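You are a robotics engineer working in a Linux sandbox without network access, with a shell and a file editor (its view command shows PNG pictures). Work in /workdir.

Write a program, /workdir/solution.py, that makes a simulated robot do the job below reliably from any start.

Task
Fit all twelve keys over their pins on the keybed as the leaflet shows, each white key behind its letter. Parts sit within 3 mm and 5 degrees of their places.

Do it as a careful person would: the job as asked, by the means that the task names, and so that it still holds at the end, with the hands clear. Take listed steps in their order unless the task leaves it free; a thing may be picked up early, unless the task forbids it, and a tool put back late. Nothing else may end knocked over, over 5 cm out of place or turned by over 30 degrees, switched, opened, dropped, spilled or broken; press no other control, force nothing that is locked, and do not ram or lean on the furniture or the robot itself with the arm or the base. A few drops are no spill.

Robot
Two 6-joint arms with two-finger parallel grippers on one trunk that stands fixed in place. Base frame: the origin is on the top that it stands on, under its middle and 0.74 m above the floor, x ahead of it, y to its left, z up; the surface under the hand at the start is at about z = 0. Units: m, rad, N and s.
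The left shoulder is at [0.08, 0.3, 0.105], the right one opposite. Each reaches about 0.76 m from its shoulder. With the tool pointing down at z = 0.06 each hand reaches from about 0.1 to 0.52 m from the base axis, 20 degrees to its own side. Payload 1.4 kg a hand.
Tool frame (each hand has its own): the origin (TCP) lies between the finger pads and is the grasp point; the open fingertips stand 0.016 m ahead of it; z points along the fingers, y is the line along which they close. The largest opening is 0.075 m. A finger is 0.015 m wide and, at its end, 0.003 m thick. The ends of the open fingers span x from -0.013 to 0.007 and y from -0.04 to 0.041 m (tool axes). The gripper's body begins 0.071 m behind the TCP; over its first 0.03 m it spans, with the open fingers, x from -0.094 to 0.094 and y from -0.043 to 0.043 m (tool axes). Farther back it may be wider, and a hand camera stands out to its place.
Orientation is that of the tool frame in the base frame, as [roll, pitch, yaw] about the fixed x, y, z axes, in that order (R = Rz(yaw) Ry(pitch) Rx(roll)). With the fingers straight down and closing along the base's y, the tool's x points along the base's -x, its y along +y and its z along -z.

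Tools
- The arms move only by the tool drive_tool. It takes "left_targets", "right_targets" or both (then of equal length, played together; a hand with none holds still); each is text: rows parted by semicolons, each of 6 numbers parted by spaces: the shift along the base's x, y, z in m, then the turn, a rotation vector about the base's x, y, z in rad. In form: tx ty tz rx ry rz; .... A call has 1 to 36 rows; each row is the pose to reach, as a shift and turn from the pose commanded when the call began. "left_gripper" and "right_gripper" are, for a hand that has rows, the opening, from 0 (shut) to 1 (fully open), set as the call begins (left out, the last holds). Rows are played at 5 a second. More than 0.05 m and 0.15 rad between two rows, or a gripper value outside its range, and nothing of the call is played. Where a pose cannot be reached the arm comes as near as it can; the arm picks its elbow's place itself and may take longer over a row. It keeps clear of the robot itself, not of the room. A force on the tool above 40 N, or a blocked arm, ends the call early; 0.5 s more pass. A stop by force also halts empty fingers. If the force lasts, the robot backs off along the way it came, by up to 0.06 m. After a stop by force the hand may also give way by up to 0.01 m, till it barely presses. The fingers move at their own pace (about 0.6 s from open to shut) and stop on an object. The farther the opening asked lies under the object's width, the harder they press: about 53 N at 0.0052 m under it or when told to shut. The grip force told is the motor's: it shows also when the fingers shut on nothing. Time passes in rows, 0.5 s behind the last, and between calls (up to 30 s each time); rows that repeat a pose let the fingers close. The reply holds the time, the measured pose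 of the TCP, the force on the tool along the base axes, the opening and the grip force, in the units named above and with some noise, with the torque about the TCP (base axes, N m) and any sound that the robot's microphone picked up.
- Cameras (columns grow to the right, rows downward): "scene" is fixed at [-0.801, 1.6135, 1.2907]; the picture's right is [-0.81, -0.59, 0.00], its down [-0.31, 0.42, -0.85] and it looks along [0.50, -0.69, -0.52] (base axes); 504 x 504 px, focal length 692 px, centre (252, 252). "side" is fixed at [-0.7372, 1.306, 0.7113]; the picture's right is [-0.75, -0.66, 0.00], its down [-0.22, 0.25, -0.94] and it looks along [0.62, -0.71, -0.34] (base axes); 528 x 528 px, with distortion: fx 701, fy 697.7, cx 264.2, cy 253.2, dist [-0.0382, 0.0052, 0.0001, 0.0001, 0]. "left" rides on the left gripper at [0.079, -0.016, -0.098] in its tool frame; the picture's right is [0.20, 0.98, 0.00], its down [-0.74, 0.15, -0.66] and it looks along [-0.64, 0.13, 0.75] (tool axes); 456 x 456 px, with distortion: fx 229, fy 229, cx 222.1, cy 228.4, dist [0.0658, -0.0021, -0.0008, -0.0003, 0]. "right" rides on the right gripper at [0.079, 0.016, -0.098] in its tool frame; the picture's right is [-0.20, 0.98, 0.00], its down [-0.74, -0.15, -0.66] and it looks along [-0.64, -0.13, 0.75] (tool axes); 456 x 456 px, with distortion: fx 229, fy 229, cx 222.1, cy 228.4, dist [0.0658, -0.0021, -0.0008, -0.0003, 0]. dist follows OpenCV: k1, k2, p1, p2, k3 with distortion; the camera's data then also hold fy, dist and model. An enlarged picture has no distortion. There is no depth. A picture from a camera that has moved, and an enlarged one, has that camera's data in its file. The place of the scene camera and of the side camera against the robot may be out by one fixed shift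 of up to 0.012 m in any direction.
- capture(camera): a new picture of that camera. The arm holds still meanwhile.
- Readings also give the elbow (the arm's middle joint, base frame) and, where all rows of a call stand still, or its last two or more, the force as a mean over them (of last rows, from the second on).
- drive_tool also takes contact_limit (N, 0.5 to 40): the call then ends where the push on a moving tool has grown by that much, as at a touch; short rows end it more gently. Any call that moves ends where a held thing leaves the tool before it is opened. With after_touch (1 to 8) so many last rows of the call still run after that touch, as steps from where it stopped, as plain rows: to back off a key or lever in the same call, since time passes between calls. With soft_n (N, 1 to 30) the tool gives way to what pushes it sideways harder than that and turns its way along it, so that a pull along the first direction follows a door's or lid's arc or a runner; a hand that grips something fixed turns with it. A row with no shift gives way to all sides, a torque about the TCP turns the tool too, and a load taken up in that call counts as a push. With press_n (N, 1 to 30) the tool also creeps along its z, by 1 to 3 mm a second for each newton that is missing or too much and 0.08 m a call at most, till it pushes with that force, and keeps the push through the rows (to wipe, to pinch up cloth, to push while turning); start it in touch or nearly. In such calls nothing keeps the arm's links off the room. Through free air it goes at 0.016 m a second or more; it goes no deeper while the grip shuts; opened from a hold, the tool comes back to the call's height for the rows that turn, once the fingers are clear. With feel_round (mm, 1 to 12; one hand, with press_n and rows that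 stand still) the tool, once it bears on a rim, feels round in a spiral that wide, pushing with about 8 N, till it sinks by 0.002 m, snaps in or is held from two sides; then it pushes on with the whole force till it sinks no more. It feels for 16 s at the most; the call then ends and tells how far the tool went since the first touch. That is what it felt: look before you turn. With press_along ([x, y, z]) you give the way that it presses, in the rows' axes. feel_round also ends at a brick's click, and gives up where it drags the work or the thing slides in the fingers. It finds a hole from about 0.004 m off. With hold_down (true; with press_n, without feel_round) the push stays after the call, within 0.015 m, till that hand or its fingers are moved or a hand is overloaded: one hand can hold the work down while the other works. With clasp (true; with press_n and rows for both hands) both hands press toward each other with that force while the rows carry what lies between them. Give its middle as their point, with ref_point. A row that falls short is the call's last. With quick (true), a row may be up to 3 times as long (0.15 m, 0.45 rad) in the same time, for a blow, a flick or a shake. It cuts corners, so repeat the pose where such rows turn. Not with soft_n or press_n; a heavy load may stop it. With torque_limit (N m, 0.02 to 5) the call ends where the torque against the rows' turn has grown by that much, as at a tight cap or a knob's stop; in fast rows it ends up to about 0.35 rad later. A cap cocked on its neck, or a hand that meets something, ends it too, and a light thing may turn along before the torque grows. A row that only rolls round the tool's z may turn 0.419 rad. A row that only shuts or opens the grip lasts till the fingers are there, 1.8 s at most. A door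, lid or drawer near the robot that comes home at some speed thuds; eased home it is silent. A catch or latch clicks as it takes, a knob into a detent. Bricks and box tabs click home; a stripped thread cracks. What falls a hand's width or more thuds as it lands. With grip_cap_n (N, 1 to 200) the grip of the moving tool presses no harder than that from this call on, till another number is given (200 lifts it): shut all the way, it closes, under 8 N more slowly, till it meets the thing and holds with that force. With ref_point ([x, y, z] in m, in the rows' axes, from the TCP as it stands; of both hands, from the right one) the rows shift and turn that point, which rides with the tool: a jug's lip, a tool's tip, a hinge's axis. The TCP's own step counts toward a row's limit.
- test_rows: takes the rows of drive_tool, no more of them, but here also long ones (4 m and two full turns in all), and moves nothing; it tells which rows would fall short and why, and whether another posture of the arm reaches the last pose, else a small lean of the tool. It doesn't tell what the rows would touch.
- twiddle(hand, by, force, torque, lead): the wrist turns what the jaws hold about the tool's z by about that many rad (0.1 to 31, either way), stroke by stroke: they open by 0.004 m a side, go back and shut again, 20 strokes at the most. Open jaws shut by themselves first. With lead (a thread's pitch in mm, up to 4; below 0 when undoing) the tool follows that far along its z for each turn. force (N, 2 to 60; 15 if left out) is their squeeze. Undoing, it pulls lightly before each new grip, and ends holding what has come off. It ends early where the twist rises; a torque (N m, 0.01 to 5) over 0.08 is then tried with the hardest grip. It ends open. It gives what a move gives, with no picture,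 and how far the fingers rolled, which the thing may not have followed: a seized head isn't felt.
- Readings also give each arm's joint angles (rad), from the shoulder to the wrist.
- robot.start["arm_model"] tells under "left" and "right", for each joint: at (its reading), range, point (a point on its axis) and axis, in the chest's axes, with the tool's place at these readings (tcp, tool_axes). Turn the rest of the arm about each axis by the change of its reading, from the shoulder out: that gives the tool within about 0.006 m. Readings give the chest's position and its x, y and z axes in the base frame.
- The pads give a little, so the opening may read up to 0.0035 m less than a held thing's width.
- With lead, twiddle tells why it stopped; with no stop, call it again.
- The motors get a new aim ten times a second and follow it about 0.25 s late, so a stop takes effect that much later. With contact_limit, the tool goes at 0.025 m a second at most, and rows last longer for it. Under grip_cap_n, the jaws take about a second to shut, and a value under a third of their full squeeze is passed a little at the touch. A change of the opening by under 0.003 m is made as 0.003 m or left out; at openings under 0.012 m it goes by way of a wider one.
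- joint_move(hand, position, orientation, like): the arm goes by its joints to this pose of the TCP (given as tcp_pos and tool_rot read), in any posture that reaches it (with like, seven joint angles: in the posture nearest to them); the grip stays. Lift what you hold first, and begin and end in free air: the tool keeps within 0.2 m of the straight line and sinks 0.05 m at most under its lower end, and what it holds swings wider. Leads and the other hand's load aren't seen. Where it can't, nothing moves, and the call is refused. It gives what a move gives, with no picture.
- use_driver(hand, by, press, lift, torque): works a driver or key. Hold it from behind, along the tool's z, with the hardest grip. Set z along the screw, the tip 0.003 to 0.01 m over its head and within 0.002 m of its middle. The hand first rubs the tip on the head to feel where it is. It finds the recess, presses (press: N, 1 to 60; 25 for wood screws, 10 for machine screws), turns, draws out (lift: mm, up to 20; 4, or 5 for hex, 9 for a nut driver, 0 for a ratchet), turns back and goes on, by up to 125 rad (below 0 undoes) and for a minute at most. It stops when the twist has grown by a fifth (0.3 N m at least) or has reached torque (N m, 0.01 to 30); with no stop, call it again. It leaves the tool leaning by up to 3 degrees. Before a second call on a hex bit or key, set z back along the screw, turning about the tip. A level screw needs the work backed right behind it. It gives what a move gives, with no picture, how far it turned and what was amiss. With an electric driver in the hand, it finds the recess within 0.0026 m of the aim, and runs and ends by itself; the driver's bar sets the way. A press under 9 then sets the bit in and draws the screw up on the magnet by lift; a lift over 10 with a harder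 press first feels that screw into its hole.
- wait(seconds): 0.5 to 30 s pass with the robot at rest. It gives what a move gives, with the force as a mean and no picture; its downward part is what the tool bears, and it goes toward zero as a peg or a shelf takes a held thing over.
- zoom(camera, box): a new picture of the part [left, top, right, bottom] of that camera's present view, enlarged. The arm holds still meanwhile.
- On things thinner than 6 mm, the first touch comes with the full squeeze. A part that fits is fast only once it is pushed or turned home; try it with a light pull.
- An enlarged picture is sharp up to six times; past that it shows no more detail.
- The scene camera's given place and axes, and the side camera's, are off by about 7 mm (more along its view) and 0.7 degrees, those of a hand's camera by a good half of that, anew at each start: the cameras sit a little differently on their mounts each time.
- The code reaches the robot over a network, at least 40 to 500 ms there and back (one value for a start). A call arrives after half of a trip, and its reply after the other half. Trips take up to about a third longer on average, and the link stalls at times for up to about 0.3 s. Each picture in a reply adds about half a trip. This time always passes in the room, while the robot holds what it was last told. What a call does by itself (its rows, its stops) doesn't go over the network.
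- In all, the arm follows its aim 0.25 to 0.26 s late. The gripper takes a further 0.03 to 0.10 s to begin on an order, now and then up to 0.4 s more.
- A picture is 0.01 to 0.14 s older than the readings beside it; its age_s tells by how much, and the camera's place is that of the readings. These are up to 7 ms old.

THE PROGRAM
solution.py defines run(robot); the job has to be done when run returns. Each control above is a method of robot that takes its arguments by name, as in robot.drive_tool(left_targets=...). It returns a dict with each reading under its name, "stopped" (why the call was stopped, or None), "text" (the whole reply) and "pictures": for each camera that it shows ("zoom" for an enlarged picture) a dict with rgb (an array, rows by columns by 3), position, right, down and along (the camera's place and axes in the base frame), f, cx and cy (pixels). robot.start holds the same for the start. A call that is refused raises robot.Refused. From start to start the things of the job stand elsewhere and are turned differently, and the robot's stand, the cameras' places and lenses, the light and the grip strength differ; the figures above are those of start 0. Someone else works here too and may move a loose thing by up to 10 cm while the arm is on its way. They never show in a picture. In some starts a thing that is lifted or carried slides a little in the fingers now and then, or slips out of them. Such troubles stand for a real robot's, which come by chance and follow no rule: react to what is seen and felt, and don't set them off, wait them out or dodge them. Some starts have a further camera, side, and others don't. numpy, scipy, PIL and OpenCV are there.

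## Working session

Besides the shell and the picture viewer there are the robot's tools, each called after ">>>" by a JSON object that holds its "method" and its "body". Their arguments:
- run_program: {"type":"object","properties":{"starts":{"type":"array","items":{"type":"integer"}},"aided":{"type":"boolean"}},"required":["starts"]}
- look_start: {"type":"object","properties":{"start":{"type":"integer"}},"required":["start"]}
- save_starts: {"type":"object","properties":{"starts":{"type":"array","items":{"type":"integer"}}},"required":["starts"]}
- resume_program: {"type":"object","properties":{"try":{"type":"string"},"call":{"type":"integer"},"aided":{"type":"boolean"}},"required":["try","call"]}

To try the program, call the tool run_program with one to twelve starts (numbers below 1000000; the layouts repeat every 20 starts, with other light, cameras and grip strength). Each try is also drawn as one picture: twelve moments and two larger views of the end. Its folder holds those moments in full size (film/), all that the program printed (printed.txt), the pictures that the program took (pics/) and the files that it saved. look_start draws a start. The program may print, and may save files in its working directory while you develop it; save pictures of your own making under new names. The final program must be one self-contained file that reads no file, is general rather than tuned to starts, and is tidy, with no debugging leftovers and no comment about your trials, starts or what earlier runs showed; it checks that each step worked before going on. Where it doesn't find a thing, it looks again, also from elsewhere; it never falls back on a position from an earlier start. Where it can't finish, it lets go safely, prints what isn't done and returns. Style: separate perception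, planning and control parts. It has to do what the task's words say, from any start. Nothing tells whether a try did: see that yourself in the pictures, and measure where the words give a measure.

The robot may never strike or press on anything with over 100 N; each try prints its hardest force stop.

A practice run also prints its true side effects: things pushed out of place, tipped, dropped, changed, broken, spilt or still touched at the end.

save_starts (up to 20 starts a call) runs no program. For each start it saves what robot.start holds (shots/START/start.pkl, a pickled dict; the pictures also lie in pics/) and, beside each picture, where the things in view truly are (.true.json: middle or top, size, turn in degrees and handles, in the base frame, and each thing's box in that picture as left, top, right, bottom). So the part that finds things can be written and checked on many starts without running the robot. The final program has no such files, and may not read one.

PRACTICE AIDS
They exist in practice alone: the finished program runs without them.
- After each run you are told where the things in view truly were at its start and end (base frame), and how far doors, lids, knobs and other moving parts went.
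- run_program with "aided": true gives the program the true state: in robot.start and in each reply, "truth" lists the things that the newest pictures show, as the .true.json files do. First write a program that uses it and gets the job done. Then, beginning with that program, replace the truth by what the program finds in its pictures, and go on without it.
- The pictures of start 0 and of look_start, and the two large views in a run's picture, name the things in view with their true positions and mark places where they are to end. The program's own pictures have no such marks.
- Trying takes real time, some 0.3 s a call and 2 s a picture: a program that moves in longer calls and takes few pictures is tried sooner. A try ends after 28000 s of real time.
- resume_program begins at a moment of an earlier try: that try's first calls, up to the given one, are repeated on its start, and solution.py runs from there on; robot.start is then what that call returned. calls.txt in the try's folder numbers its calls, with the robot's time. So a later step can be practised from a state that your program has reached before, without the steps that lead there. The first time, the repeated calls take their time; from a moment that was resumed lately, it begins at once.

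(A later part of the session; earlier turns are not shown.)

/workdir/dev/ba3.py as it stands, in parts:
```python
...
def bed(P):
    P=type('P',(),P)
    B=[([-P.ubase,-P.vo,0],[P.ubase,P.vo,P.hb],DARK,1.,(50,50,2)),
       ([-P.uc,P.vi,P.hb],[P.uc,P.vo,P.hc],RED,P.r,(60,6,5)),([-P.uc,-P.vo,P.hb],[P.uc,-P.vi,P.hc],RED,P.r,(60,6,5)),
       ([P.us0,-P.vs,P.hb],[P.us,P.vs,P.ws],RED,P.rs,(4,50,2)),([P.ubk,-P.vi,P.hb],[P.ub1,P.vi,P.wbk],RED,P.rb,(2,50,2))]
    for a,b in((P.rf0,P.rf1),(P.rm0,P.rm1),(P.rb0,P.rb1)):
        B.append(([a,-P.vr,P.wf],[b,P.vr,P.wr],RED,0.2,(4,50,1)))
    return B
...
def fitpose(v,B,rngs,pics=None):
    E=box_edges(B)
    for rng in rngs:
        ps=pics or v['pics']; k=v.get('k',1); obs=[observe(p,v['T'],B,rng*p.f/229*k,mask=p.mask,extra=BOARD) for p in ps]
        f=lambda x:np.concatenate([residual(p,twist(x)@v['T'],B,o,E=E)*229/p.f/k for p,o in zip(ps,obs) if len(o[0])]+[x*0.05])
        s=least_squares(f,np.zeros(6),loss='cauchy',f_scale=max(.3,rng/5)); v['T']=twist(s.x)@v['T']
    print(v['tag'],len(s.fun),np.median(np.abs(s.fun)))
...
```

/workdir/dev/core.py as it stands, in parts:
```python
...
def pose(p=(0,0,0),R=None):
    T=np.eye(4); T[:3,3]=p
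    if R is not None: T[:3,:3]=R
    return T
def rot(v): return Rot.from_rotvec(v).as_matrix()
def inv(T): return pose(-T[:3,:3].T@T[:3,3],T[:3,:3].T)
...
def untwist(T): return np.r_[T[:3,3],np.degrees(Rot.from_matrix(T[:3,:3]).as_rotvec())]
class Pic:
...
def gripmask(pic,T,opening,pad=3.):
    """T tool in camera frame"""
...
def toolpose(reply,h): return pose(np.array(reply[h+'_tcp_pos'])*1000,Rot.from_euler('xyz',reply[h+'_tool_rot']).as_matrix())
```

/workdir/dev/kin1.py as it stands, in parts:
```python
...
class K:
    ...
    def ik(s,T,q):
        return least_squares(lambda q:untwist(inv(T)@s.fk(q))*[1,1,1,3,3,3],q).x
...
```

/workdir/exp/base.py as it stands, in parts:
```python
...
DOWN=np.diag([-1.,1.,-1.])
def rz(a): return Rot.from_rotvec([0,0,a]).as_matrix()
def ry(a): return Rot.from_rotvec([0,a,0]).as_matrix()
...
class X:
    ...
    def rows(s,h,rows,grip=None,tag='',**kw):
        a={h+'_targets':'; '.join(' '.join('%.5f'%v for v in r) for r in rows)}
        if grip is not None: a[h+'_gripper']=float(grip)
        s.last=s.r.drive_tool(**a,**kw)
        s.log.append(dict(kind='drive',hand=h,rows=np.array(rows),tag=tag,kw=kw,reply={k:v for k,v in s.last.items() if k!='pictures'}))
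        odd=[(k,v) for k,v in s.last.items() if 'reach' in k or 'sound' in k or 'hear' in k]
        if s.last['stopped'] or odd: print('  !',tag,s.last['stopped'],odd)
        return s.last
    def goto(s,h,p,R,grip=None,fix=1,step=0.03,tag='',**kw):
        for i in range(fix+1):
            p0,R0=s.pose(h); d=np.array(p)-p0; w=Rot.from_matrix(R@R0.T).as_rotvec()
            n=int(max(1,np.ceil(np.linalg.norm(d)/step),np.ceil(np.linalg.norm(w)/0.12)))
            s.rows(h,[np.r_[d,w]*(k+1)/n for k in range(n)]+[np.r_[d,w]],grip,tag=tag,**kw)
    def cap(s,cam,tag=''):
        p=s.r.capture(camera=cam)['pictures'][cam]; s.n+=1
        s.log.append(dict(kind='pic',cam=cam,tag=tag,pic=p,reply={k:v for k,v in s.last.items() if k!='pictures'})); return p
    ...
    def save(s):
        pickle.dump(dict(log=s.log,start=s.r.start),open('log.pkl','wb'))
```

```bash
cd /workdir; cat > dev/kin2.py <<'E'
import sys; sys.path.insert(0,'dev')
from kin1 import *
L=pickle.load(open('runs/004_start6/log.pkl','rb')); k=K('left')
cmd=toolpose(L['start'],'left'); P=pickle.load(open('dev/ba3.pkl','rb'))[0]; B=ba3.bed(P)
v0=[T for v,T in zip(ba3.views,pickle.load(open('dev/ba3.pkl','rb'))[1]) if v['tag']=='004s'][0]; first=None
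for e in L['log']:
    r=e['reply']; q=np.array(r['left_joint angles'])[J]
    if e['kind']=='drive':
        d=e['rows'][-1]; cmd=pose(cmd[:3,3]+d[:3]*1000,rot(d[3:])@cmd[:3,:3])
        qc=k.ik(cmd,q); qm=k.ik(toolpose(r,'left'),q)
        if first is None: qr=qm
        print(e['tag'],'cmd',((qc-qr)*1000).round(1),'got',((qm-qr)*1000).round(1),'trail',((qc-qm)*1000).round(1),r['left_wrist_force'])
    else:
        p=Pic(e['pic']); p.mask=gripmask(p,inv(p.T)@toolpose(r,'left'),r['left_opening']*1000)
        if first is None: first=p.T
        v=dict(pics=[p],T=v0@inv(first)@p.T,tag=''); Tp=v['T'].copy(); ba3.fitpose(v,B,[4,2,1.5]); print('        visual-read',v['T'][:3,3]-Tp[:3,3],untwist(v['T']@inv(Tp))[3:])
E
python dev/kin2.py | grep -v '^ [0-9]'
```

```text
 cmd [-2.2  6.6 -5.7  0.4  5.8  3.4] got [0. 0. 0. 0. 0. 0.] trail [-2.2  6.6 -5.7  0.4  5.8  3.4] [-8.5, 5.5, -4.3]
 cmd [ 0.6  7.2 -5.4  1.   4.2  2.6] got [0. 0. 0. 0. 0. 0.] trail [ 0.6  7.2 -5.4  1.   4.2  2.6] [0.9, -1.0, 0.7]
 cmd [ 1.2  6.4 -2.9 -3.3  4.   1.6] got [0. 0. 0. 0. 0. 0.] trail [ 1.2  6.4 -2.9 -3.3  4.   1.6] [-1.9, 1.7, -1.2]
        visual-read [-0.01  0.07 -0.  ] [-0.02 -0.   -0.01]
ax1 cmd [-0.8  3.9  1.  -4.7  4.  -0.4] got [-1.2  0.1 -0.6  0.5 -0.   0.8] trail [ 0.3  3.8  1.6 -5.2  4.  -1.3] [-1.9, 1.2, -1.0]
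ax1 cmd [-2.8  1.5  4.8 -6.1  4.  -2.4] got [-1.7  0.  -0.4  0.4 -0.   0.3] trail [-1.1  1.5  5.3 -6.6  4.  -2.7] [-0.9, -0.2, -0.4]
        visual-read [-0.55 -0.21 -0.03] [-0.02 -0.   -0.1 ]
ax1 cmd [-4.8 -0.9  8.6 -7.6  4.  -4.4] got [-3.7  0.6  1.   0.1 -1.1  0.3] trail [-1.2 -1.5  7.7 -7.6  5.1 -4.8] [0.2, -0.5, 0.4]
ax1 cmd [-6.8 -3.3 12.4 -9.   4.  -6.4] got [-5.6  0.4  2.1 -0.8 -1.1 -1.6] trail [-1.3 -3.8 10.4 -8.1  5.1 -4.9] [0.2, -0.4, 0.7]
        visual-read [-0.94 -0.68 -0.49] [ 0.01  0.01 -0.11]
ax1 cmd [ -8.9  -5.7  16.2 -10.3   4.   -8.5] got [-7.9  1.1  5.7  0.4  0.1 -2.9] trail [ -1.   -6.8  10.5 -10.8   3.9  -5.5] [1.4, -2.1, 1.4]
ax1 cmd [-10.9  -8.1  20.  -11.7   4.  -10.5] got [-9.6  0.3  9.  -2.1  0.1 -4.6] trail [-1.3 -8.3 10.9 -9.7  3.9 -5.9] [1.7, -2.1, 0.1]
        visual-read [-1.19 -1.08 -0.45] [ 0.02  0.06 -0.14]
ax1 cmd [ -8.9  -5.7  16.2 -10.3   4.   -8.5] got [-9.6  0.3  9.  -2.1  0.1 -4.6] trail [ 0.7 -6.   7.2 -8.3  3.9 -3.9] [1.5, -2.4, 1.2]
ax1 cmd [-6.8 -3.3 12.4 -9.   4.  -6.4] got [-8.4 -0.5 10.5 -3.6  0.6 -4.4] trail [ 1.5 -2.8  1.9 -5.4  3.4 -2. ] [-1.1, 0.5, -1.0]
        visual-read [-0.9  -0.6  -0.36] [-0.04  0.03 -0.11]
ax1 cmd [-4.8 -0.9  8.6 -7.6  4.  -4.4] got [-6.7  0.4  8.3 -2.3  0.6 -2.7] trail [ 1.9 -1.3  0.4 -5.3  3.4 -1.7] [-1.8, 1.0, 0.0]
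ax1 cmd [-2.8  1.5  4.8 -6.1  4.  -2.4] got [-5.9  0.3  7.  -2.9 -0.5 -3.9] trail [ 3.1  1.2 -2.2 -3.3  4.5  1.5] [-1.1, 1.1, -1.0]
        visual-read [-0.01 -0.04 -0.09] [0.04 0.02 0.06]
ax1 cmd [-0.8  3.9  1.  -4.7  4.  -0.4] got [-5.1  2.4 -1.8 -0.6  0.  -3.1] trail [ 4.2  1.5  2.8 -4.1  3.9  2.6] [-2.0, 1.9, 0.2]
ax1 cmd [ 1.2  6.4 -2.9 -3.3  4.   1.6] got [-3.2  4.1 -5.8  1.6  0.  -3.2] trail [ 4.3  2.2  2.8 -4.9  3.9  4.7] [-2.2, 1.4, -1.0]
        visual-read [ 0.27  0.7  -0.41] [-0.02 -0.03  0.09]
ax1 cmd [ 3.1  8.8 -6.8 -1.8  3.9  3.5] got [-0.5  5.1 -6.8  0.   1.1 -0.5] trail [ 3.7  3.8 -0.  -1.9  2.8  4.1] [-1.4, 1.8, -0.1]
ax1 cmd [  5.1  11.3 -10.8  -0.4   3.9   5.5] got [  1.   13.7 -16.2   2.5  -0.    1. ] trail [ 4.2 -2.4  5.4 -2.8  3.9  4.6] [-1.4, 1.9, -0.1]
        visual-read [ 0.45  0.19 -0.1 ] [ 0.   -0.03  0.12]
ax1 cmd [ 3.1  8.8 -6.8 -1.8  3.9  3.5] got [  0.2  12.  -14.3   0.6   1.1   2.2] trail [ 2.9 -3.2  7.5 -2.4  2.8  1.3] [0.6, -0.2, 0.4]
ax1 cmd [ 1.2  6.4 -2.9 -3.3  4.   1.6] got [ -0.8  12.5 -10.    1.9  -0.5   1.2] trail [ 1.9 -6.1  7.  -5.2  4.5  0.3] [1.2, -1.8, 1.0]
        visual-read [-0.13  0.03 -0.29] [0.   0.04 0.01]
ax0 cmd [-0.2 10.1 -8.8 -1.1  4.   0.2] got [ -1.5  13.1 -10.8   4.    0.6   2.5] trail [ 1.3 -3.   2.  -5.1  3.4 -2.2] [-1.2, 1.3, -0.5]
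ax0 cmd [ -1.5  13.8 -14.8   1.1   4.   -1.1] got [ -2.2  12.4 -14.7   4.3   1.1   1.8] trail [ 0.7  1.5 -0.1 -3.2  2.8 -2.9] [-2.8, 1.3, -0.8]
        visual-read [-0.28 -0.41 -0.35] [ 0.01 -0.04 -0.05]
ax0 cmd [ -2.8  17.6 -20.7   3.3   4.   -2.4] got [ -2.1  13.4 -18.7   4.4   0.5   1.9] trail [-0.6  4.2 -2.1 -1.1  3.4 -4.2] [-2.1, 1.2, -1.0]
ax0 cmd [ -4.1  21.4 -26.8   5.6   4.   -3.7] got [ -3.   19.9 -30.2   9.5   0.5   1. ] trail [-1.1  1.5  3.4 -3.9  3.4 -4.7] [-3.1, 1.3, -1.0]
        visual-read [-0.47 -0.4  -0.29] [-0.   -0.05 -0.09]
ax0 cmd [ -5.3  25.2 -32.8   7.8   4.   -4.9] got [ -4.5  21.8 -33.3  10.6   0.6  -0.5] trail [-0.9  3.3  0.4 -2.8  3.4 -4.5] [-2.6, 1.7, -1.2]
ax0 cmd [ -6.6  29.  -38.9  10.1   4.   -6.2] got [ -5.4  24.5 -37.   12.5   0.   -0.4] trail [-1.2  4.4 -1.9 -2.4  4.  -5.8] [-2.3, 1.9, -0.8]
        visual-read [-0.82 -0.69 -0.16] [-0.01 -0.05 -0.14]
ax0 cmd [ -5.3  25.2 -32.8   7.8   4.   -4.9] got [ -4.8  22.9 -34.9  10.2   1.1   0.2] trail [-0.6  2.2  2.  -2.4  2.9 -5.2] [-0.1, -0.4, -0.6]
ax0 cmd [ -4.1  21.4 -26.8   5.6   4.   -3.7] got [ -5.   22.7 -34.5  10.1   1.1   0. ] trail [ 0.9 -1.3  7.7 -4.5  2.9 -3.7] [-0.9, -0.7, 0.4]
        visual-read [-0.75 -0.71 -0.22] [ 0.02 -0.01 -0.1 ]
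ax0 cmd [ -2.8  17.6 -20.7   3.3   4.   -2.4] got [ -4.1  23.8 -26.8   8.6   1.1  -0.1] trail [ 1.4 -6.2  6.1 -5.2  2.8 -2.2] [0.0, -0.8, 0.4]
ax0 cmd [ -1.5  13.8 -14.8   1.1   4.   -1.1] got [ -4.   21.2 -22.1   6.7  -0.3   0. ] trail [ 2.5 -7.4  7.4 -5.6  4.2 -1.1] [2.1, -2.1, 0.2]
        visual-read [-0.2  -0.7  -0.43] [ 0.08 -0.   -0.02]
ax0 cmd [-0.2 10.1 -8.8 -1.1  4.   0.2] got [ -3.5  22.2 -19.7   7.8  -0.8  -0.5] trail [  3.4 -12.1  10.9  -8.9   4.7   0.8] [3.8, -1.7, -0.1]
ax0 cmd [ 1.2  6.4 -2.9 -3.3  4.   1.6] got [-1.8 17.  -6.9  2.1  0.3  0.2] trail [  2.9 -10.6   4.   -5.4   3.6   1.4] [3.1, -1.4, -0.2]
        visual-read [-0.06 -0.1  -0.26] [0.03 0.09 0.03]
ax0 cmd [ 2.5  2.7  2.9 -5.4  3.9  2.9] got [-0.8 13.4 -1.5  0.3  0.3  1.2] trail [  3.3 -10.7   4.5  -5.8   3.6   1.7] [1.4, 0.4, -0.3]
ax0 cmd [ 3.8 -1.   8.8 -7.6  3.9  4.2] got [ 0.3 14.3 -1.8 -0.3  0.3  2.3] trail [  3.4 -15.3  10.6  -7.3   3.7   1.9] [3.0, -1.1, 0.3]
        visual-read [ 0.62 -0.11 -0.29] [0.02 0.07 0.1 ]
ax0 cmd [ 2.5  2.7  2.9 -5.4  3.9  2.9] got [ 0.1 14.1 -1.4 -0.4  0.3  2.1] trail [  2.3 -11.4   4.3  -5.    3.7   0.8] [1.3, -0.3, -0.7]
ax0 cmd [ 1.2  6.4 -2.9 -3.3  4.   1.6] got [-0.7 14.  -2.1  0.3  0.3  1.2] trail [ 1.9 -7.6 -0.8 -3.6  3.6  0.3] [-0.4, 0.7, -0.7]
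        visual-read [ 0.21 -0.51 -0.54] [-0.   -0.02  0.01]
ax2 cmd [ 1.2  6.2 -6.6  0.6  4.   1.6] got [-0.5 13.1 -3.1  2.2  0.3  1.5] trail [ 1.6 -6.9 -3.5 -1.6  3.6  0.1] [-0.9, 0.3, -1.0]
ax2 cmd [  1.2   6.1 -10.3   4.5   4.    1.6] got [ 0.3 13.4 -5.5  4.3  0.3  2.2] trail [ 0.9 -7.3 -4.8  0.1  3.7 -0.7] [-4.3, 2.9, -2.2]
        visual-read [ 0.58 -0.29 -0.4 ] [-0.02 -0.05  0.06]
ax2 cmd [  1.2   5.9 -14.1   8.4   4.    1.6] got [ -1.5  14.8 -14.2   9.7  -0.8   0.5] trail [ 2.6 -8.8  0.1 -1.4  4.7  1.1] [-1.1, 0.7, -1.2]
ax2 cmd [  1.2   5.8 -17.9  12.2   4.    1.6] got [ -0.9  12.7 -20.5  13.6  -0.3   1.1] trail [ 2.1 -6.9  2.6 -1.3  4.2  0.5] [5.7, -4.2, 0.6]
        visual-read [ 0.2   0.2  -0.45] [0.04 0.07 0.  ]
ax2 cmd [  1.2   5.7 -21.7  16.2   4.    1.6] got [ -0.8  13.4 -22.4  17.6   0.3   1.2] trail [ 1.9 -7.7  0.8 -1.4  3.7  0.4] [-0.5, 0.7, -1.3]
ax2 cmd [  1.2   5.6 -25.5  20.1   4.    1.6] got [  0.   11.5 -28.4  21.6   1.7   2. ] trail [ 1.1 -5.9  2.9 -1.5  2.3 -0.5] [2.4, -1.1, -0.6]
        visual-read [ 0.67  0.39 -0.55] [-0.02 -0.02  0.11]
ax2 cmd [  1.2   5.7 -21.7  16.2   4.    1.6] got [ -0.9  12.5 -28.5  20.6   1.7   1.1] trail [ 2.  -6.8  6.8 -4.5  2.3  0.4] [4.1, -3.0, 0.9]
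ax2 cmd [  1.2   5.8 -17.9  12.2   4.    1.6] got [ -1.2  13.4 -29.   22.    0.6   0.7] trail [ 2.4 -7.6 11.2 -9.8  3.4  0.8] [2.5, -1.2, 0.8]
        visual-read [-0.1   0.17 -0.43] [-0.01  0.01  0.02]
ax2 cmd [  1.2   5.9 -14.1   8.4   4.    1.6] got [  0.   14.  -23.3  15.7   0.6   2. ] trail [ 1.1 -8.1  9.3 -7.3  3.4 -0.4] [0.8, -0.6, 3.8]
ax2 cmd [  1.2   6.1 -10.3   4.5   4.    1.6] got [ -0.4  13.5 -23.7  16.6   0.6   1.6] trail [  1.5  -7.4  13.4 -12.1   3.4  -0. ] [1.2, -1.7, 0.4]
        visual-read [-0.03 -0.13 -0.51] [0.03 0.04 0.02]
ax2 cmd [ 1.2  6.2 -6.6  0.6  4.   1.6] got [  0.   14.  -23.7  16.1   0.6   2. ] trail [  1.1  -7.8  17.1 -15.5   3.4  -0.4] [1.7, -0.4, -0.1]
ax2 cmd [ 1.2  6.4 -2.9 -3.3  4.   1.6] got [ -0.8  13.4 -13.6   6.6   0.6   1.2] trail [ 1.9 -7.  10.6 -9.8  3.4  0.4] [1.3, -0.7, 1.2]
        visual-read [ 0.06  0.08 -0.46] [0.04 0.04 0.01]
ax2 cmd [ 1.2  6.6  0.7 -7.1  4.   1.6] got [ 0.  14.1 -8.8  3.9  1.1  2. ] trail [  1.1  -7.5   9.6 -11.    2.8  -0.4] [1.8, 0.2, 1.0]
ax2 cmd [  1.2   6.8   4.4 -11.    4.    1.6] got [ 0.1 14.5 -4.5 -0.   0.6  2. ] trail [  1.1  -7.7   8.9 -11.    3.4  -0.5] [2.2, -1.2, 0.2]
        visual-read [-0.02 -0.18 -0.29] [0.04 0.05 0.02]
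ax2 cmd [ 1.2  6.6  0.7 -7.1  4.   1.6] got [-0.  13.9 -3.5 -0.4  0.6  2. ] trail [ 1.2 -7.3  4.3 -6.7  3.4 -0.4] [0.8, 0.9, 0.1]
ax2 cmd [ 1.2  6.4 -2.9 -3.3  4.   1.6] got [-0.  13.9 -3.9 -0.   0.6  2. ] trail [ 1.2 -7.5  1.  -3.3  3.4 -0.4] [0.6, 0.3, -0.2]
        visual-read [ 0.07 -0.19 -0.34] [0.01 0.02 0.01]
yaw cmd [ 0.8  6.  -2.3 -3.5  3.9  5.2] got [-0.7 13.8 -7.9  3.3  1.1  3.3] trail [ 1.5 -7.8  5.7 -6.8  2.8  1.9] [-1.5, 0.6, -0.4]
yaw cmd [ 0.4  5.6 -1.6 -3.7  3.9  8.8] got [-0.7 13.8 -8.3  3.7  1.1  3.3] trail [ 1.1 -8.2  6.7 -7.4  2.8  5.6] [-0.7, 0.3, -0.5]
        visual-read [-0.17 -0.28 -0.54] [-0.02  0.   -0.03]
yaw cmd [ 0.1  5.1 -0.9 -4.   3.9 12.5] got [ 0.2  6.4  2.3 -5.7  2.7  9.2] trail [-0.1 -1.3 -3.2  1.7  1.2  3.3] [3.3, -1.7, 0.5]
yaw cmd [-0.3  4.7 -0.3 -4.2  3.9 16.1] got [ 0.2  6.4  2.3 -5.7  2.7  9.2] trail [-0.4 -1.7 -2.6  1.5  1.2  7. ] [2.8, -2.0, 0.7]
        visual-read [-0.11 -0.02 -0.36] [-0.01  0.06 -0.01]
yaw cmd [ 0.1  5.1 -0.9 -4.   3.9 12.5] got [ 0.3  6.1  2.9 -5.9  2.7  9.3] trail [-0.2 -0.9 -3.8  1.9  1.2  3.2] [1.4, -1.5, -0.3]
yaw cmd [ 0.4  5.6 -1.6 -3.7  3.9  8.8] got [ 0.3  6.1  2.9 -5.9  2.7  9.3] trail [ 0.1 -0.5 -4.5  2.1  1.2 -0.5] [2.0, -3.0, 1.1]
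        visual-read [-0.14 -0.37 -0.36] [0.05 0.06 0.01]
yaw cmd [ 0.8  6.  -2.3 -3.5  3.9  5.2] got [ 0.6  7.7 -6.   1.4  2.8  4.6] trail [ 0.2 -1.7  3.7 -4.9  1.2  0.6] [-1.6, 0.9, -0.5]
yaw cmd [ 1.2  6.4 -2.9 -3.3  4.   1.6] got [ 0.6  7.7 -6.   1.4  2.8  4.6] trail [ 0.6 -1.3  3.1 -4.7  1.2 -3. ] [-1.9, 0.7, -0.9]
        visual-read [ 0.2  -0.19 -0.22] [ 0.05 -0.    0.05]
yaw cmd [ 1.5  6.8 -3.6 -3.1  4.  -2.1] got [ 0.2  8.8 -8.1  3.1  2.2  0.2] trail [ 1.3 -2.   4.5 -6.2  1.7 -2.3] [-0.2, 1.1, 0.4]
yaw cmd [ 1.9  7.2 -4.2 -2.8  4.  -5.7] got [-1.4  7.8 -9.2 -0.3  1.1 -4.6] trail [ 3.2 -0.6  5.  -2.5  2.9 -1.2] [7.8, -4.9, 1.7]
        visual-read [-0.16 -0.1  -0.38] [0.1  0.06 0.08]
yaw cmd [ 1.5  6.8 -3.6 -3.1  4.  -2.1] got [-0.7  8.7 -9.9  2.2  1.7 -3.9] trail [ 2.2 -1.9  6.3 -5.3  2.3  1.8] [-2.2, 1.5, -0.6]
yaw cmd [ 1.2  6.4 -2.9 -3.3  4.   1.6] got [ -0.7   9.8 -10.7   2.    1.7  -1.7] trail [ 1.9 -3.4  7.8 -5.3  2.3  3.3] [-0.5, 0.8, -0.2]
        visual-read [-0.22 -0.3  -0.48] [ 0.08 -0.04  0.01]
        visual-read [-0.19 -0.22 -0.38] [ 0.07 -0.02  0.02]
```

```bash
mkdir -p /workdir/src; cd /workdir; cat > exp/kin.py <<'E'
import cv2
def pose(p=(0,0,0),R=None):
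    T=np.eye(4); T[:3,3]=p
    if R is not None: T[:3,:3]=R
    return T
def rot(v): return cv2.Rodrigues(np.array(v,float))[0]
def rv(R): return Rot.from_matrix(R).as_rotvec()
def diff(A,B): return np.r_[A[:3,3]-B[:3,3],rv(A[:3,:3]@B[:3,:3].T)]
JJ=[0,1,3,4,5,6]
class K:
    def __init__(s,st,h):
        m=st['arm_model'][h]; s.q0=np.array(m['at'])[JJ]; s.a=np.array(m['axis'])[JJ]; s.a/=np.linalg.norm(s.a,axis=1)[:,None]
        c=np.array(st['chest position']); s.p=(np.array(m['point'])[JJ]+c)*1000; s.lim=np.array(m['range'])[JJ]
        s.T0=pose((np.array(m['tcp'])+c)*1000,Rot.from_matrix(np.array(m['tool_axes']).T).as_matrix())
    def fk(s,q,jac=False):
        T=np.eye(4); A=[];P=[]
        for a,p,d in zip(s.a,s.p,q-s.q0):
            A.append(T[:3,:3]@a); P.append(T[:3,:3]@p+T[:3,3])
            R=rot(a*d); T=T@pose(p-R@p,R)
        T=T@s.T0
        return (T,np.c_[np.cross(A,T[:3,3]-np.array(P)),A].T) if jac else T
    def ik(s,T,q):
        q=np.array(q,float)
        for i in range(40):
            F,J=s.fk(q,True); e=diff(T,F); d=np.linalg.solve(J,e); q+=d*min(1,.4/abs(d).max())
            if abs(d).max()<1e-6: break
        return q
def toolpose(reply,h): return pose(np.array(reply[h+'_tcp_pos'])*1000,Rot.from_euler('xyz',reply[h+'_tool_rot']).as_matrix())
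E
cat > exp/e4.py <<'E'
def run(robot):
    x=X(robot); h='left'; k=K(robot.start,h); S=dict(cmd=toolpose(robot.start,h)); rng=np.random.default_rng(0)
    def play(Ts,**kw):
        x.rows(h,[diff(T,S['cmd'])*[1e-3,1e-3,1e-3,1,1,1] for T in Ts],**kw); S['cmd']=Ts[-1]
    def up(T,z): return pose(T[:3,3]+[0,0,z],T[:3,:3])
    def line(A,B,n): 
        d=diff(B,A); return [pose(A[:3,3]+d[:3]*t,rot(d[3:]*t)@A[:3,:3]) for t in np.arange(1,n+1)/n]
    def trail(): return diff(toolpose(x.last,h),S['cmd'])*[1,1,1,100,100,100]
    ref=pose([368,50,95],ry(-.17)@DOWN)
    try:
        play(line(S['cmd'],up(ref,15),14),grip=0.2); q=k.ik(ref,k.q0); print(q)
        def trial(name,fn,n=8,follow=None):
            R=[];F=[]
            for i in range(n):
                T=pose(ref[:3,3]+rng.uniform(-1.5,1.5,3),rot(rng.uniform(-.005,.005,3))@ref[:3,:3])
                fn(T); R.append(trail()); a=toolpose(x.last,h)
                if follow: follow(T); F.append(diff(toolpose(x.last,h),a)*[1,1,1,100,100,100])
            np.set_printoptions(precision=2); print(name,'mean',np.mean(R,0),'sd',np.std(R,0))
            if F: print('      follow mean',np.mean(F,0),'sd',np.std(F,0))
        pre=np.array([-.012,0,0,0,-.02,-.02])
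        def above(z,n,pre=pre,hold=1):
            def fn(T):
                U=up(T,z); V=k.fk(k.ik(U,q)+pre); play([up(S['cmd'],z),V,V,U]+line(U,T,n)+[T]*hold)
            return fn
        def down(z,n,**kw): return lambda T:play(line(T,up(T,-z),n),**kw)
        trial('plain12/6',above(12,6,0*pre),follow=down(4,2))
        trial('pre12/6',above(12,6),follow=down(4,4))
        trial('pre12/2',above(12,2),follow=down(4,1))
        trial('pre12/16',above(12,16),follow=down(4,12))
        trial('pre20/6',above(20,6),follow=down(12,6))
        trial('pre12/6 hold8',above(12,6,hold=8),follow=down(8,4,contact_limit=15))
        def dith(A,n):
            def fn(T):
                q1=k.ik(T,q); play([k.fk(q1+A*(1-i/n)*(-1)**(i//2)) for i in range(n)]+[T,T])
            return fn
        trial('dither',dith(np.array([.008,.015,-.02,.015,.012,.012]),24),follow=down(4,2))
    finally:
        x.save()
E
cat exp/base.py exp/kin.py exp/e4.py > solution.py
```

```text
(no output)
```

>>> {"method": "run_program", "body": {"starts": [6,3]}}

```text
start 6: the program ran to its end; ended at 287 s after 113 calls; force stops 0; side effects: none; picture: runs/006_start6/film.png
truly, at the start (base frame, m): white piano key middle [0.385, 0.318, 0.022], turned -180.0 degrees; white piano key middle [0.33, -0.178, 0.022], turned 0.0 degrees; white piano key middle [0.22, 0.318, 0.022], turned -180.0 degrees; white piano key middle [0.44, -0.178, 0.022], turned 0.0 degrees; white piano key middle [0.495, 0.318, 0.022], turned -180.0 degrees; white piano key middle [0.33, 0.318, 0.022], turned -180.0 degrees; white piano key middle [0.275, -0.178, 0.022], turned 0.0 degrees; black piano key middle [0.275, 0.293, 0.028], turned -180.0 degrees; black piano key middle [0.44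, 0.293, 0.028], turned -180.0 degrees; black piano key middle [0.22, -0.153, 0.028], turned 0.0 degrees; black piano key middle [0.385, -0.153, 0.028], turned 0.0 degrees; black piano key middle [0.495, -0.153, 0.028], turned 0.0 degrees; keybed frame middle [0.382, 0.07, 0.03], turned -90.0 degrees; keybed kit board middle [0.345, 0.07, 0.006], turned -90.0 degrees; keybed leaflet middle [0.63, 0.07, 0.133], turned -90.0 degrees; address label middle [0.32, -0.66, 0.075], turned -90.0 degrees
truly, at the end (base frame, m): white piano key middle [0.385, 0.318, 0.022], turned -180.0 degrees; white piano key middle [0.33, -0.178, 0.022], turned 0.0 degrees; white piano key middle [0.22, 0.318, 0.022], turned -180.0 degrees; white piano key middle [0.44, -0.178, 0.022], turned 0.0 degrees; white piano key middle [0.495, 0.318, 0.022], turned -180.0 degrees; white piano key middle [0.33, 0.318, 0.022], turned -180.0 degrees; white piano key middle [0.275, -0.178, 0.022], turned 0.0 degrees; black piano key middle [0.275, 0.293, 0.028], turned -180.0 degrees; black piano key middle [0.44, 0.293, 0.028], turned -180.0 degrees; black piano key middle [0.22, -0.153, 0.028], turned 0.0 degrees; black piano key middle [0.385, -0.153, 0.028], turned 0.0 degrees; black piano key middle [0.495, -0.153, 0.028], turned 0.0 degrees; keybed frame middle [0.382, 0.07, 0.03], turned -90.0 degrees; keybed kit board middle [0.345, 0.07, 0.006], turned -90.0 degrees; keybed leaflet middle [0.63, 0.07, 0.133], turned -90.0 degrees; computer kit board middle [0.32, 0.04, -0.254], turned -90.0 degrees
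[0.6586 0.5005 1.2988 1.2075 1.6745 0.6516]
plain12/6 mean [ 0.29  0.19  0.81  0.07  0.14 -0.2 ] sd [0.38 0.44 1.45 0.39 0.29 0.26]
      follow mean [-0.17  0.02 -3.91  0.05  0.05  0.01] sd [0.39 0.5  0.99 0.16 0.17 0.1 ]
pre12/6 mean [ 0.24  0.5   0.67 -0.15  0.46 -0.17] sd [0.26 0.32 1.35 0.26 0.29 0.16]
      follow mean [-0.29 -0.27 -4.1   0.04 -0.01 -0.01] sd [0.51 0.56 0.85 0.1  0.16 0.08]
pre12/2 mean [ 0.26  0.33  0.08 -0.04  0.63 -0.38] sd [0.27 0.63 1.85 0.23 0.34 0.14]
      follow mean [ 0.08 -0.01 -3.4  -0.03 -0.05 -0.  ] sd [0.32 0.46 0.69 0.17 0.22 0.09]
pre12/16 mean [ 0.34  0.34  0.68 -0.04  0.39  0.02] sd [0.4  0.37 1.34 0.25 0.36 0.16]
      follow mean [-0.39 -0.04 -4.36  0.09  0.03 -0.01] sd [0.59 0.27 0.75 0.13 0.16 0.15]
pre20/6 mean [-0.03  0.27 -0.89  0.16  0.67 -0.21] sd [0.29 0.32 1.23 0.2  0.28 0.23]
      follow mean [ -0.32  -0.11 -11.58  -0.06  -0.06   0.1 ] sd [0.7  0.64 1.3  0.22 0.24 0.23]
pre12/6 hold8 mean [ 0.22  0.27  1.03 -0.1   0.34 -0.16] sd [0.28 0.41 0.9  0.29 0.19 0.17]
      follow mean [ 0.06 -0.47 -7.53 -0.09 -0.12 -0.04] sd [0.24 0.44 0.85 0.08 0.13 0.07]
dither mean [-0.33  0.06 -0.42  0.01  0.24  0.07] sd [0.21 0.22 0.85 0.15 0.19 0.12]
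      follow mean [ 0.41 -0.5  -2.19 -0.15 -0.19 -0.03] sd [0.26 0.32 0.89 0.1  0.12 0.13]

start 3: the program ran to its end; ended at 291 s after 113 calls; force stops 0; side effects: none; picture: runs/006_start3/film.png
truly, at the start (base frame, m): white piano key middle [0.385, 0.318, 0.022], turned -180.0 degrees; white piano key middle [0.33, -0.178, 0.022], turned 0.0 degrees; white piano key middle [0.22, 0.318, 0.022], turned -180.0 degrees; white piano key middle [0.44, -0.178, 0.022], turned 0.0 degrees; white piano key middle [0.495, 0.318, 0.022], turned -180.0 degrees; white piano key middle [0.33, 0.318, 0.022], turned -180.0 degrees; white piano key middle [0.275, -0.178, 0.022], turned 0.0 degrees; black piano key middle [0.275, 0.293, 0.028], turned -180.0 degrees; black piano key middle [0.44, 0.293, 0.028], turned -180.0 degrees; black piano key middle [0.22, -0.153, 0.028], turned 0.0 degrees; black piano key middle [0.385, -0.153, 0.028], turned 0.0 degrees; black piano key middle [0.495, -0.153, 0.028], turned 0.0 degrees; keybed frame middle [0.382, 0.07, 0.03], turned -90.0 degrees; keybed kit board middle [0.345, 0.07, 0.006], turned -90.0 degrees; keybed leaflet middle [0.63, 0.07, 0.133], turned -90.0 degrees; address label middle [0.32, -0.66, 0.075], turned -90.0 degrees
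truly, at the end (base frame, m): white piano key middle [0.385, 0.318, 0.022], turned -180.0 degrees; white piano key middle [0.33, -0.178, 0.022], turned 0.0 degrees; white piano key middle [0.22, 0.318, 0.022], turned -180.0 degrees; white piano key middle [0.44, -0.178, 0.022], turned 0.0 degrees; white piano key middle [0.495, 0.318, 0.022], turned -180.0 degrees; white piano key middle [0.33, 0.318, 0.022], turned -180.0 degrees; white piano key middle [0.275, -0.178, 0.022], turned 0.0 degrees; black piano key middle [0.275, 0.293, 0.028], turned -180.0 degrees; black piano key middle [0.44, 0.293, 0.028], turned -180.0 degrees; black piano key middle [0.22, -0.153, 0.028], turned 0.0 degrees; black piano key middle [0.385, -0.153, 0.028], turned 0.0 degrees; black piano key middle [0.495, -0.153, 0.028], turned 0.0 degrees; keybed frame middle [0.382, 0.07, 0.03], turned -90.0 degrees; keybed kit board middle [0.345, 0.07, 0.006], turned -90.0 degrees; keybed leaflet middle [0.63, 0.07, 0.133], turned -90.0 degrees; computer kit board middle [0.32, 0.04, -0.254], turned -90.0 degrees
[0.6586 0.4996 1.2999 1.2073 1.6745 0.6516]
plain12/6 mean [-0.26 -0.12  1.05 -0.01  0.18  0.06] sd [0.4  0.61 1.97 0.39 0.3  0.22]
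      follow mean [-0.08  0.06 -3.6   0.03 -0.04  0.01] sd [0.44 0.41 0.61 0.12 0.14 0.12]
pre12/6 mean [-0.06  0.05  0.6  -0.27  0.4  -0.14] sd [0.35 0.32 1.22 0.26 0.31 0.14]
      follow mean [ 0.01 -0.11 -4.04 -0.07 -0.09 -0.06] sd [0.33 0.18 0.57 0.1  0.09 0.08]
pre12/2 mean [ 0.21  0.08  0.85 -0.12  0.36  0.03] sd [0.37 0.41 0.83 0.21 0.31 0.17]
      follow mean [-0.31  0.09 -4.19  0.09  0.11 -0.02] sd [0.21 0.34 0.48 0.08 0.09 0.06]
pre12/16 mean [-0.23  0.04 -0.14  0.08  0.51  0.06] sd [0.45 0.24 0.8  0.28 0.23 0.28]
      follow mean [ 0.12 -0.03 -3.96 -0.01 -0.    0.05] sd [0.62 0.45 0.8  0.16 0.13 0.09]
pre20/6 mean [-0.31 -0.1   0.69 -0.09  0.58 -0.11] sd [0.51 0.67 1.32 0.34 0.27 0.17]
      follow mean [ -0.01  -0.23 -11.84  -0.07  -0.14   0.04] sd [0.84 0.79 1.11 0.24 0.26 0.21]
pre12/6 hold8 mean [-0.08  0.26  0.67 -0.03  0.44 -0.01] sd [0.45 0.36 1.09 0.13 0.24 0.16]
      follow mean [ 0.11 -0.24 -7.68 -0.05 -0.1   0.  ] sd [0.42 0.26 0.59 0.16 0.11 0.08]
dither mean [-0.3  -0.23 -0.38 -0.01  0.12  0.11] sd [0.35 0.3  0.76 0.19 0.16 0.22]
      follow mean [ 0.49 -0.17 -1.99 -0.13 -0.16  0.08] sd [0.54 0.48 0.92 0.13 0.19 0.12]
```

```bash
cd /workdir; cat > exp/e5.py <<'E'
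def run(robot):
    x=X(robot)
    try:
        for h,s in (('left',1),('right',-1)):
            x.goto(h,[0.30,0.10*s,0.13],DOWN,grip=0,fix=0); x.cap(h,'bed0')
            x.goto(h,[0.36,0.10*s,0.12],DOWN,fix=0); x.cap(h,'bed1')
            x.goto(h,[0.27,0.0*s,0.12],DOWN,fix=0); x.cap(h,'bed2')
            x.goto(h,[0.225,0.06,0.045],ry(0.0)@rz(-s*0.7)@DOWN,fix=0) if False else None
            x.goto(h,[0.20,0.05,0.09],rz(-s*0.3)@DOWN,fix=0)
            x.goto(h,[0.20,0.05,0.055],rz(-s*0.3)@DOWN,fix=0)
            for g in (1,.6,.3,.12):
                x.rows(h,[np.zeros(6)]*5,grip=g); x.cap(h,'fing')
            x.goto(h,[0.22,0.05,0.12],DOWN,fix=0,grip=0)
            R=rz(-s*np.pi/2)@DOWN
            for i,p in enumerate(((0.29,0.2),(0.43,0.2),(0.43,0.35),(0.29,0.35))):
                x.goto(h,[p[0],p[1]*s,0.13],R,fix=0); x.cap(h,f'in{i}')
            for i,p in enumerate(((0.26,0.3),(0.40,0.3))):
                x.goto(h,[p[0],p[1]*s,0.13],DOWN,fix=0); x.cap(h,f'fw{i}')
    finally:
        x.save()
E
cat exp/base.py exp/kin.py exp/e5.py > solution.py
```

```text
(no output)
```

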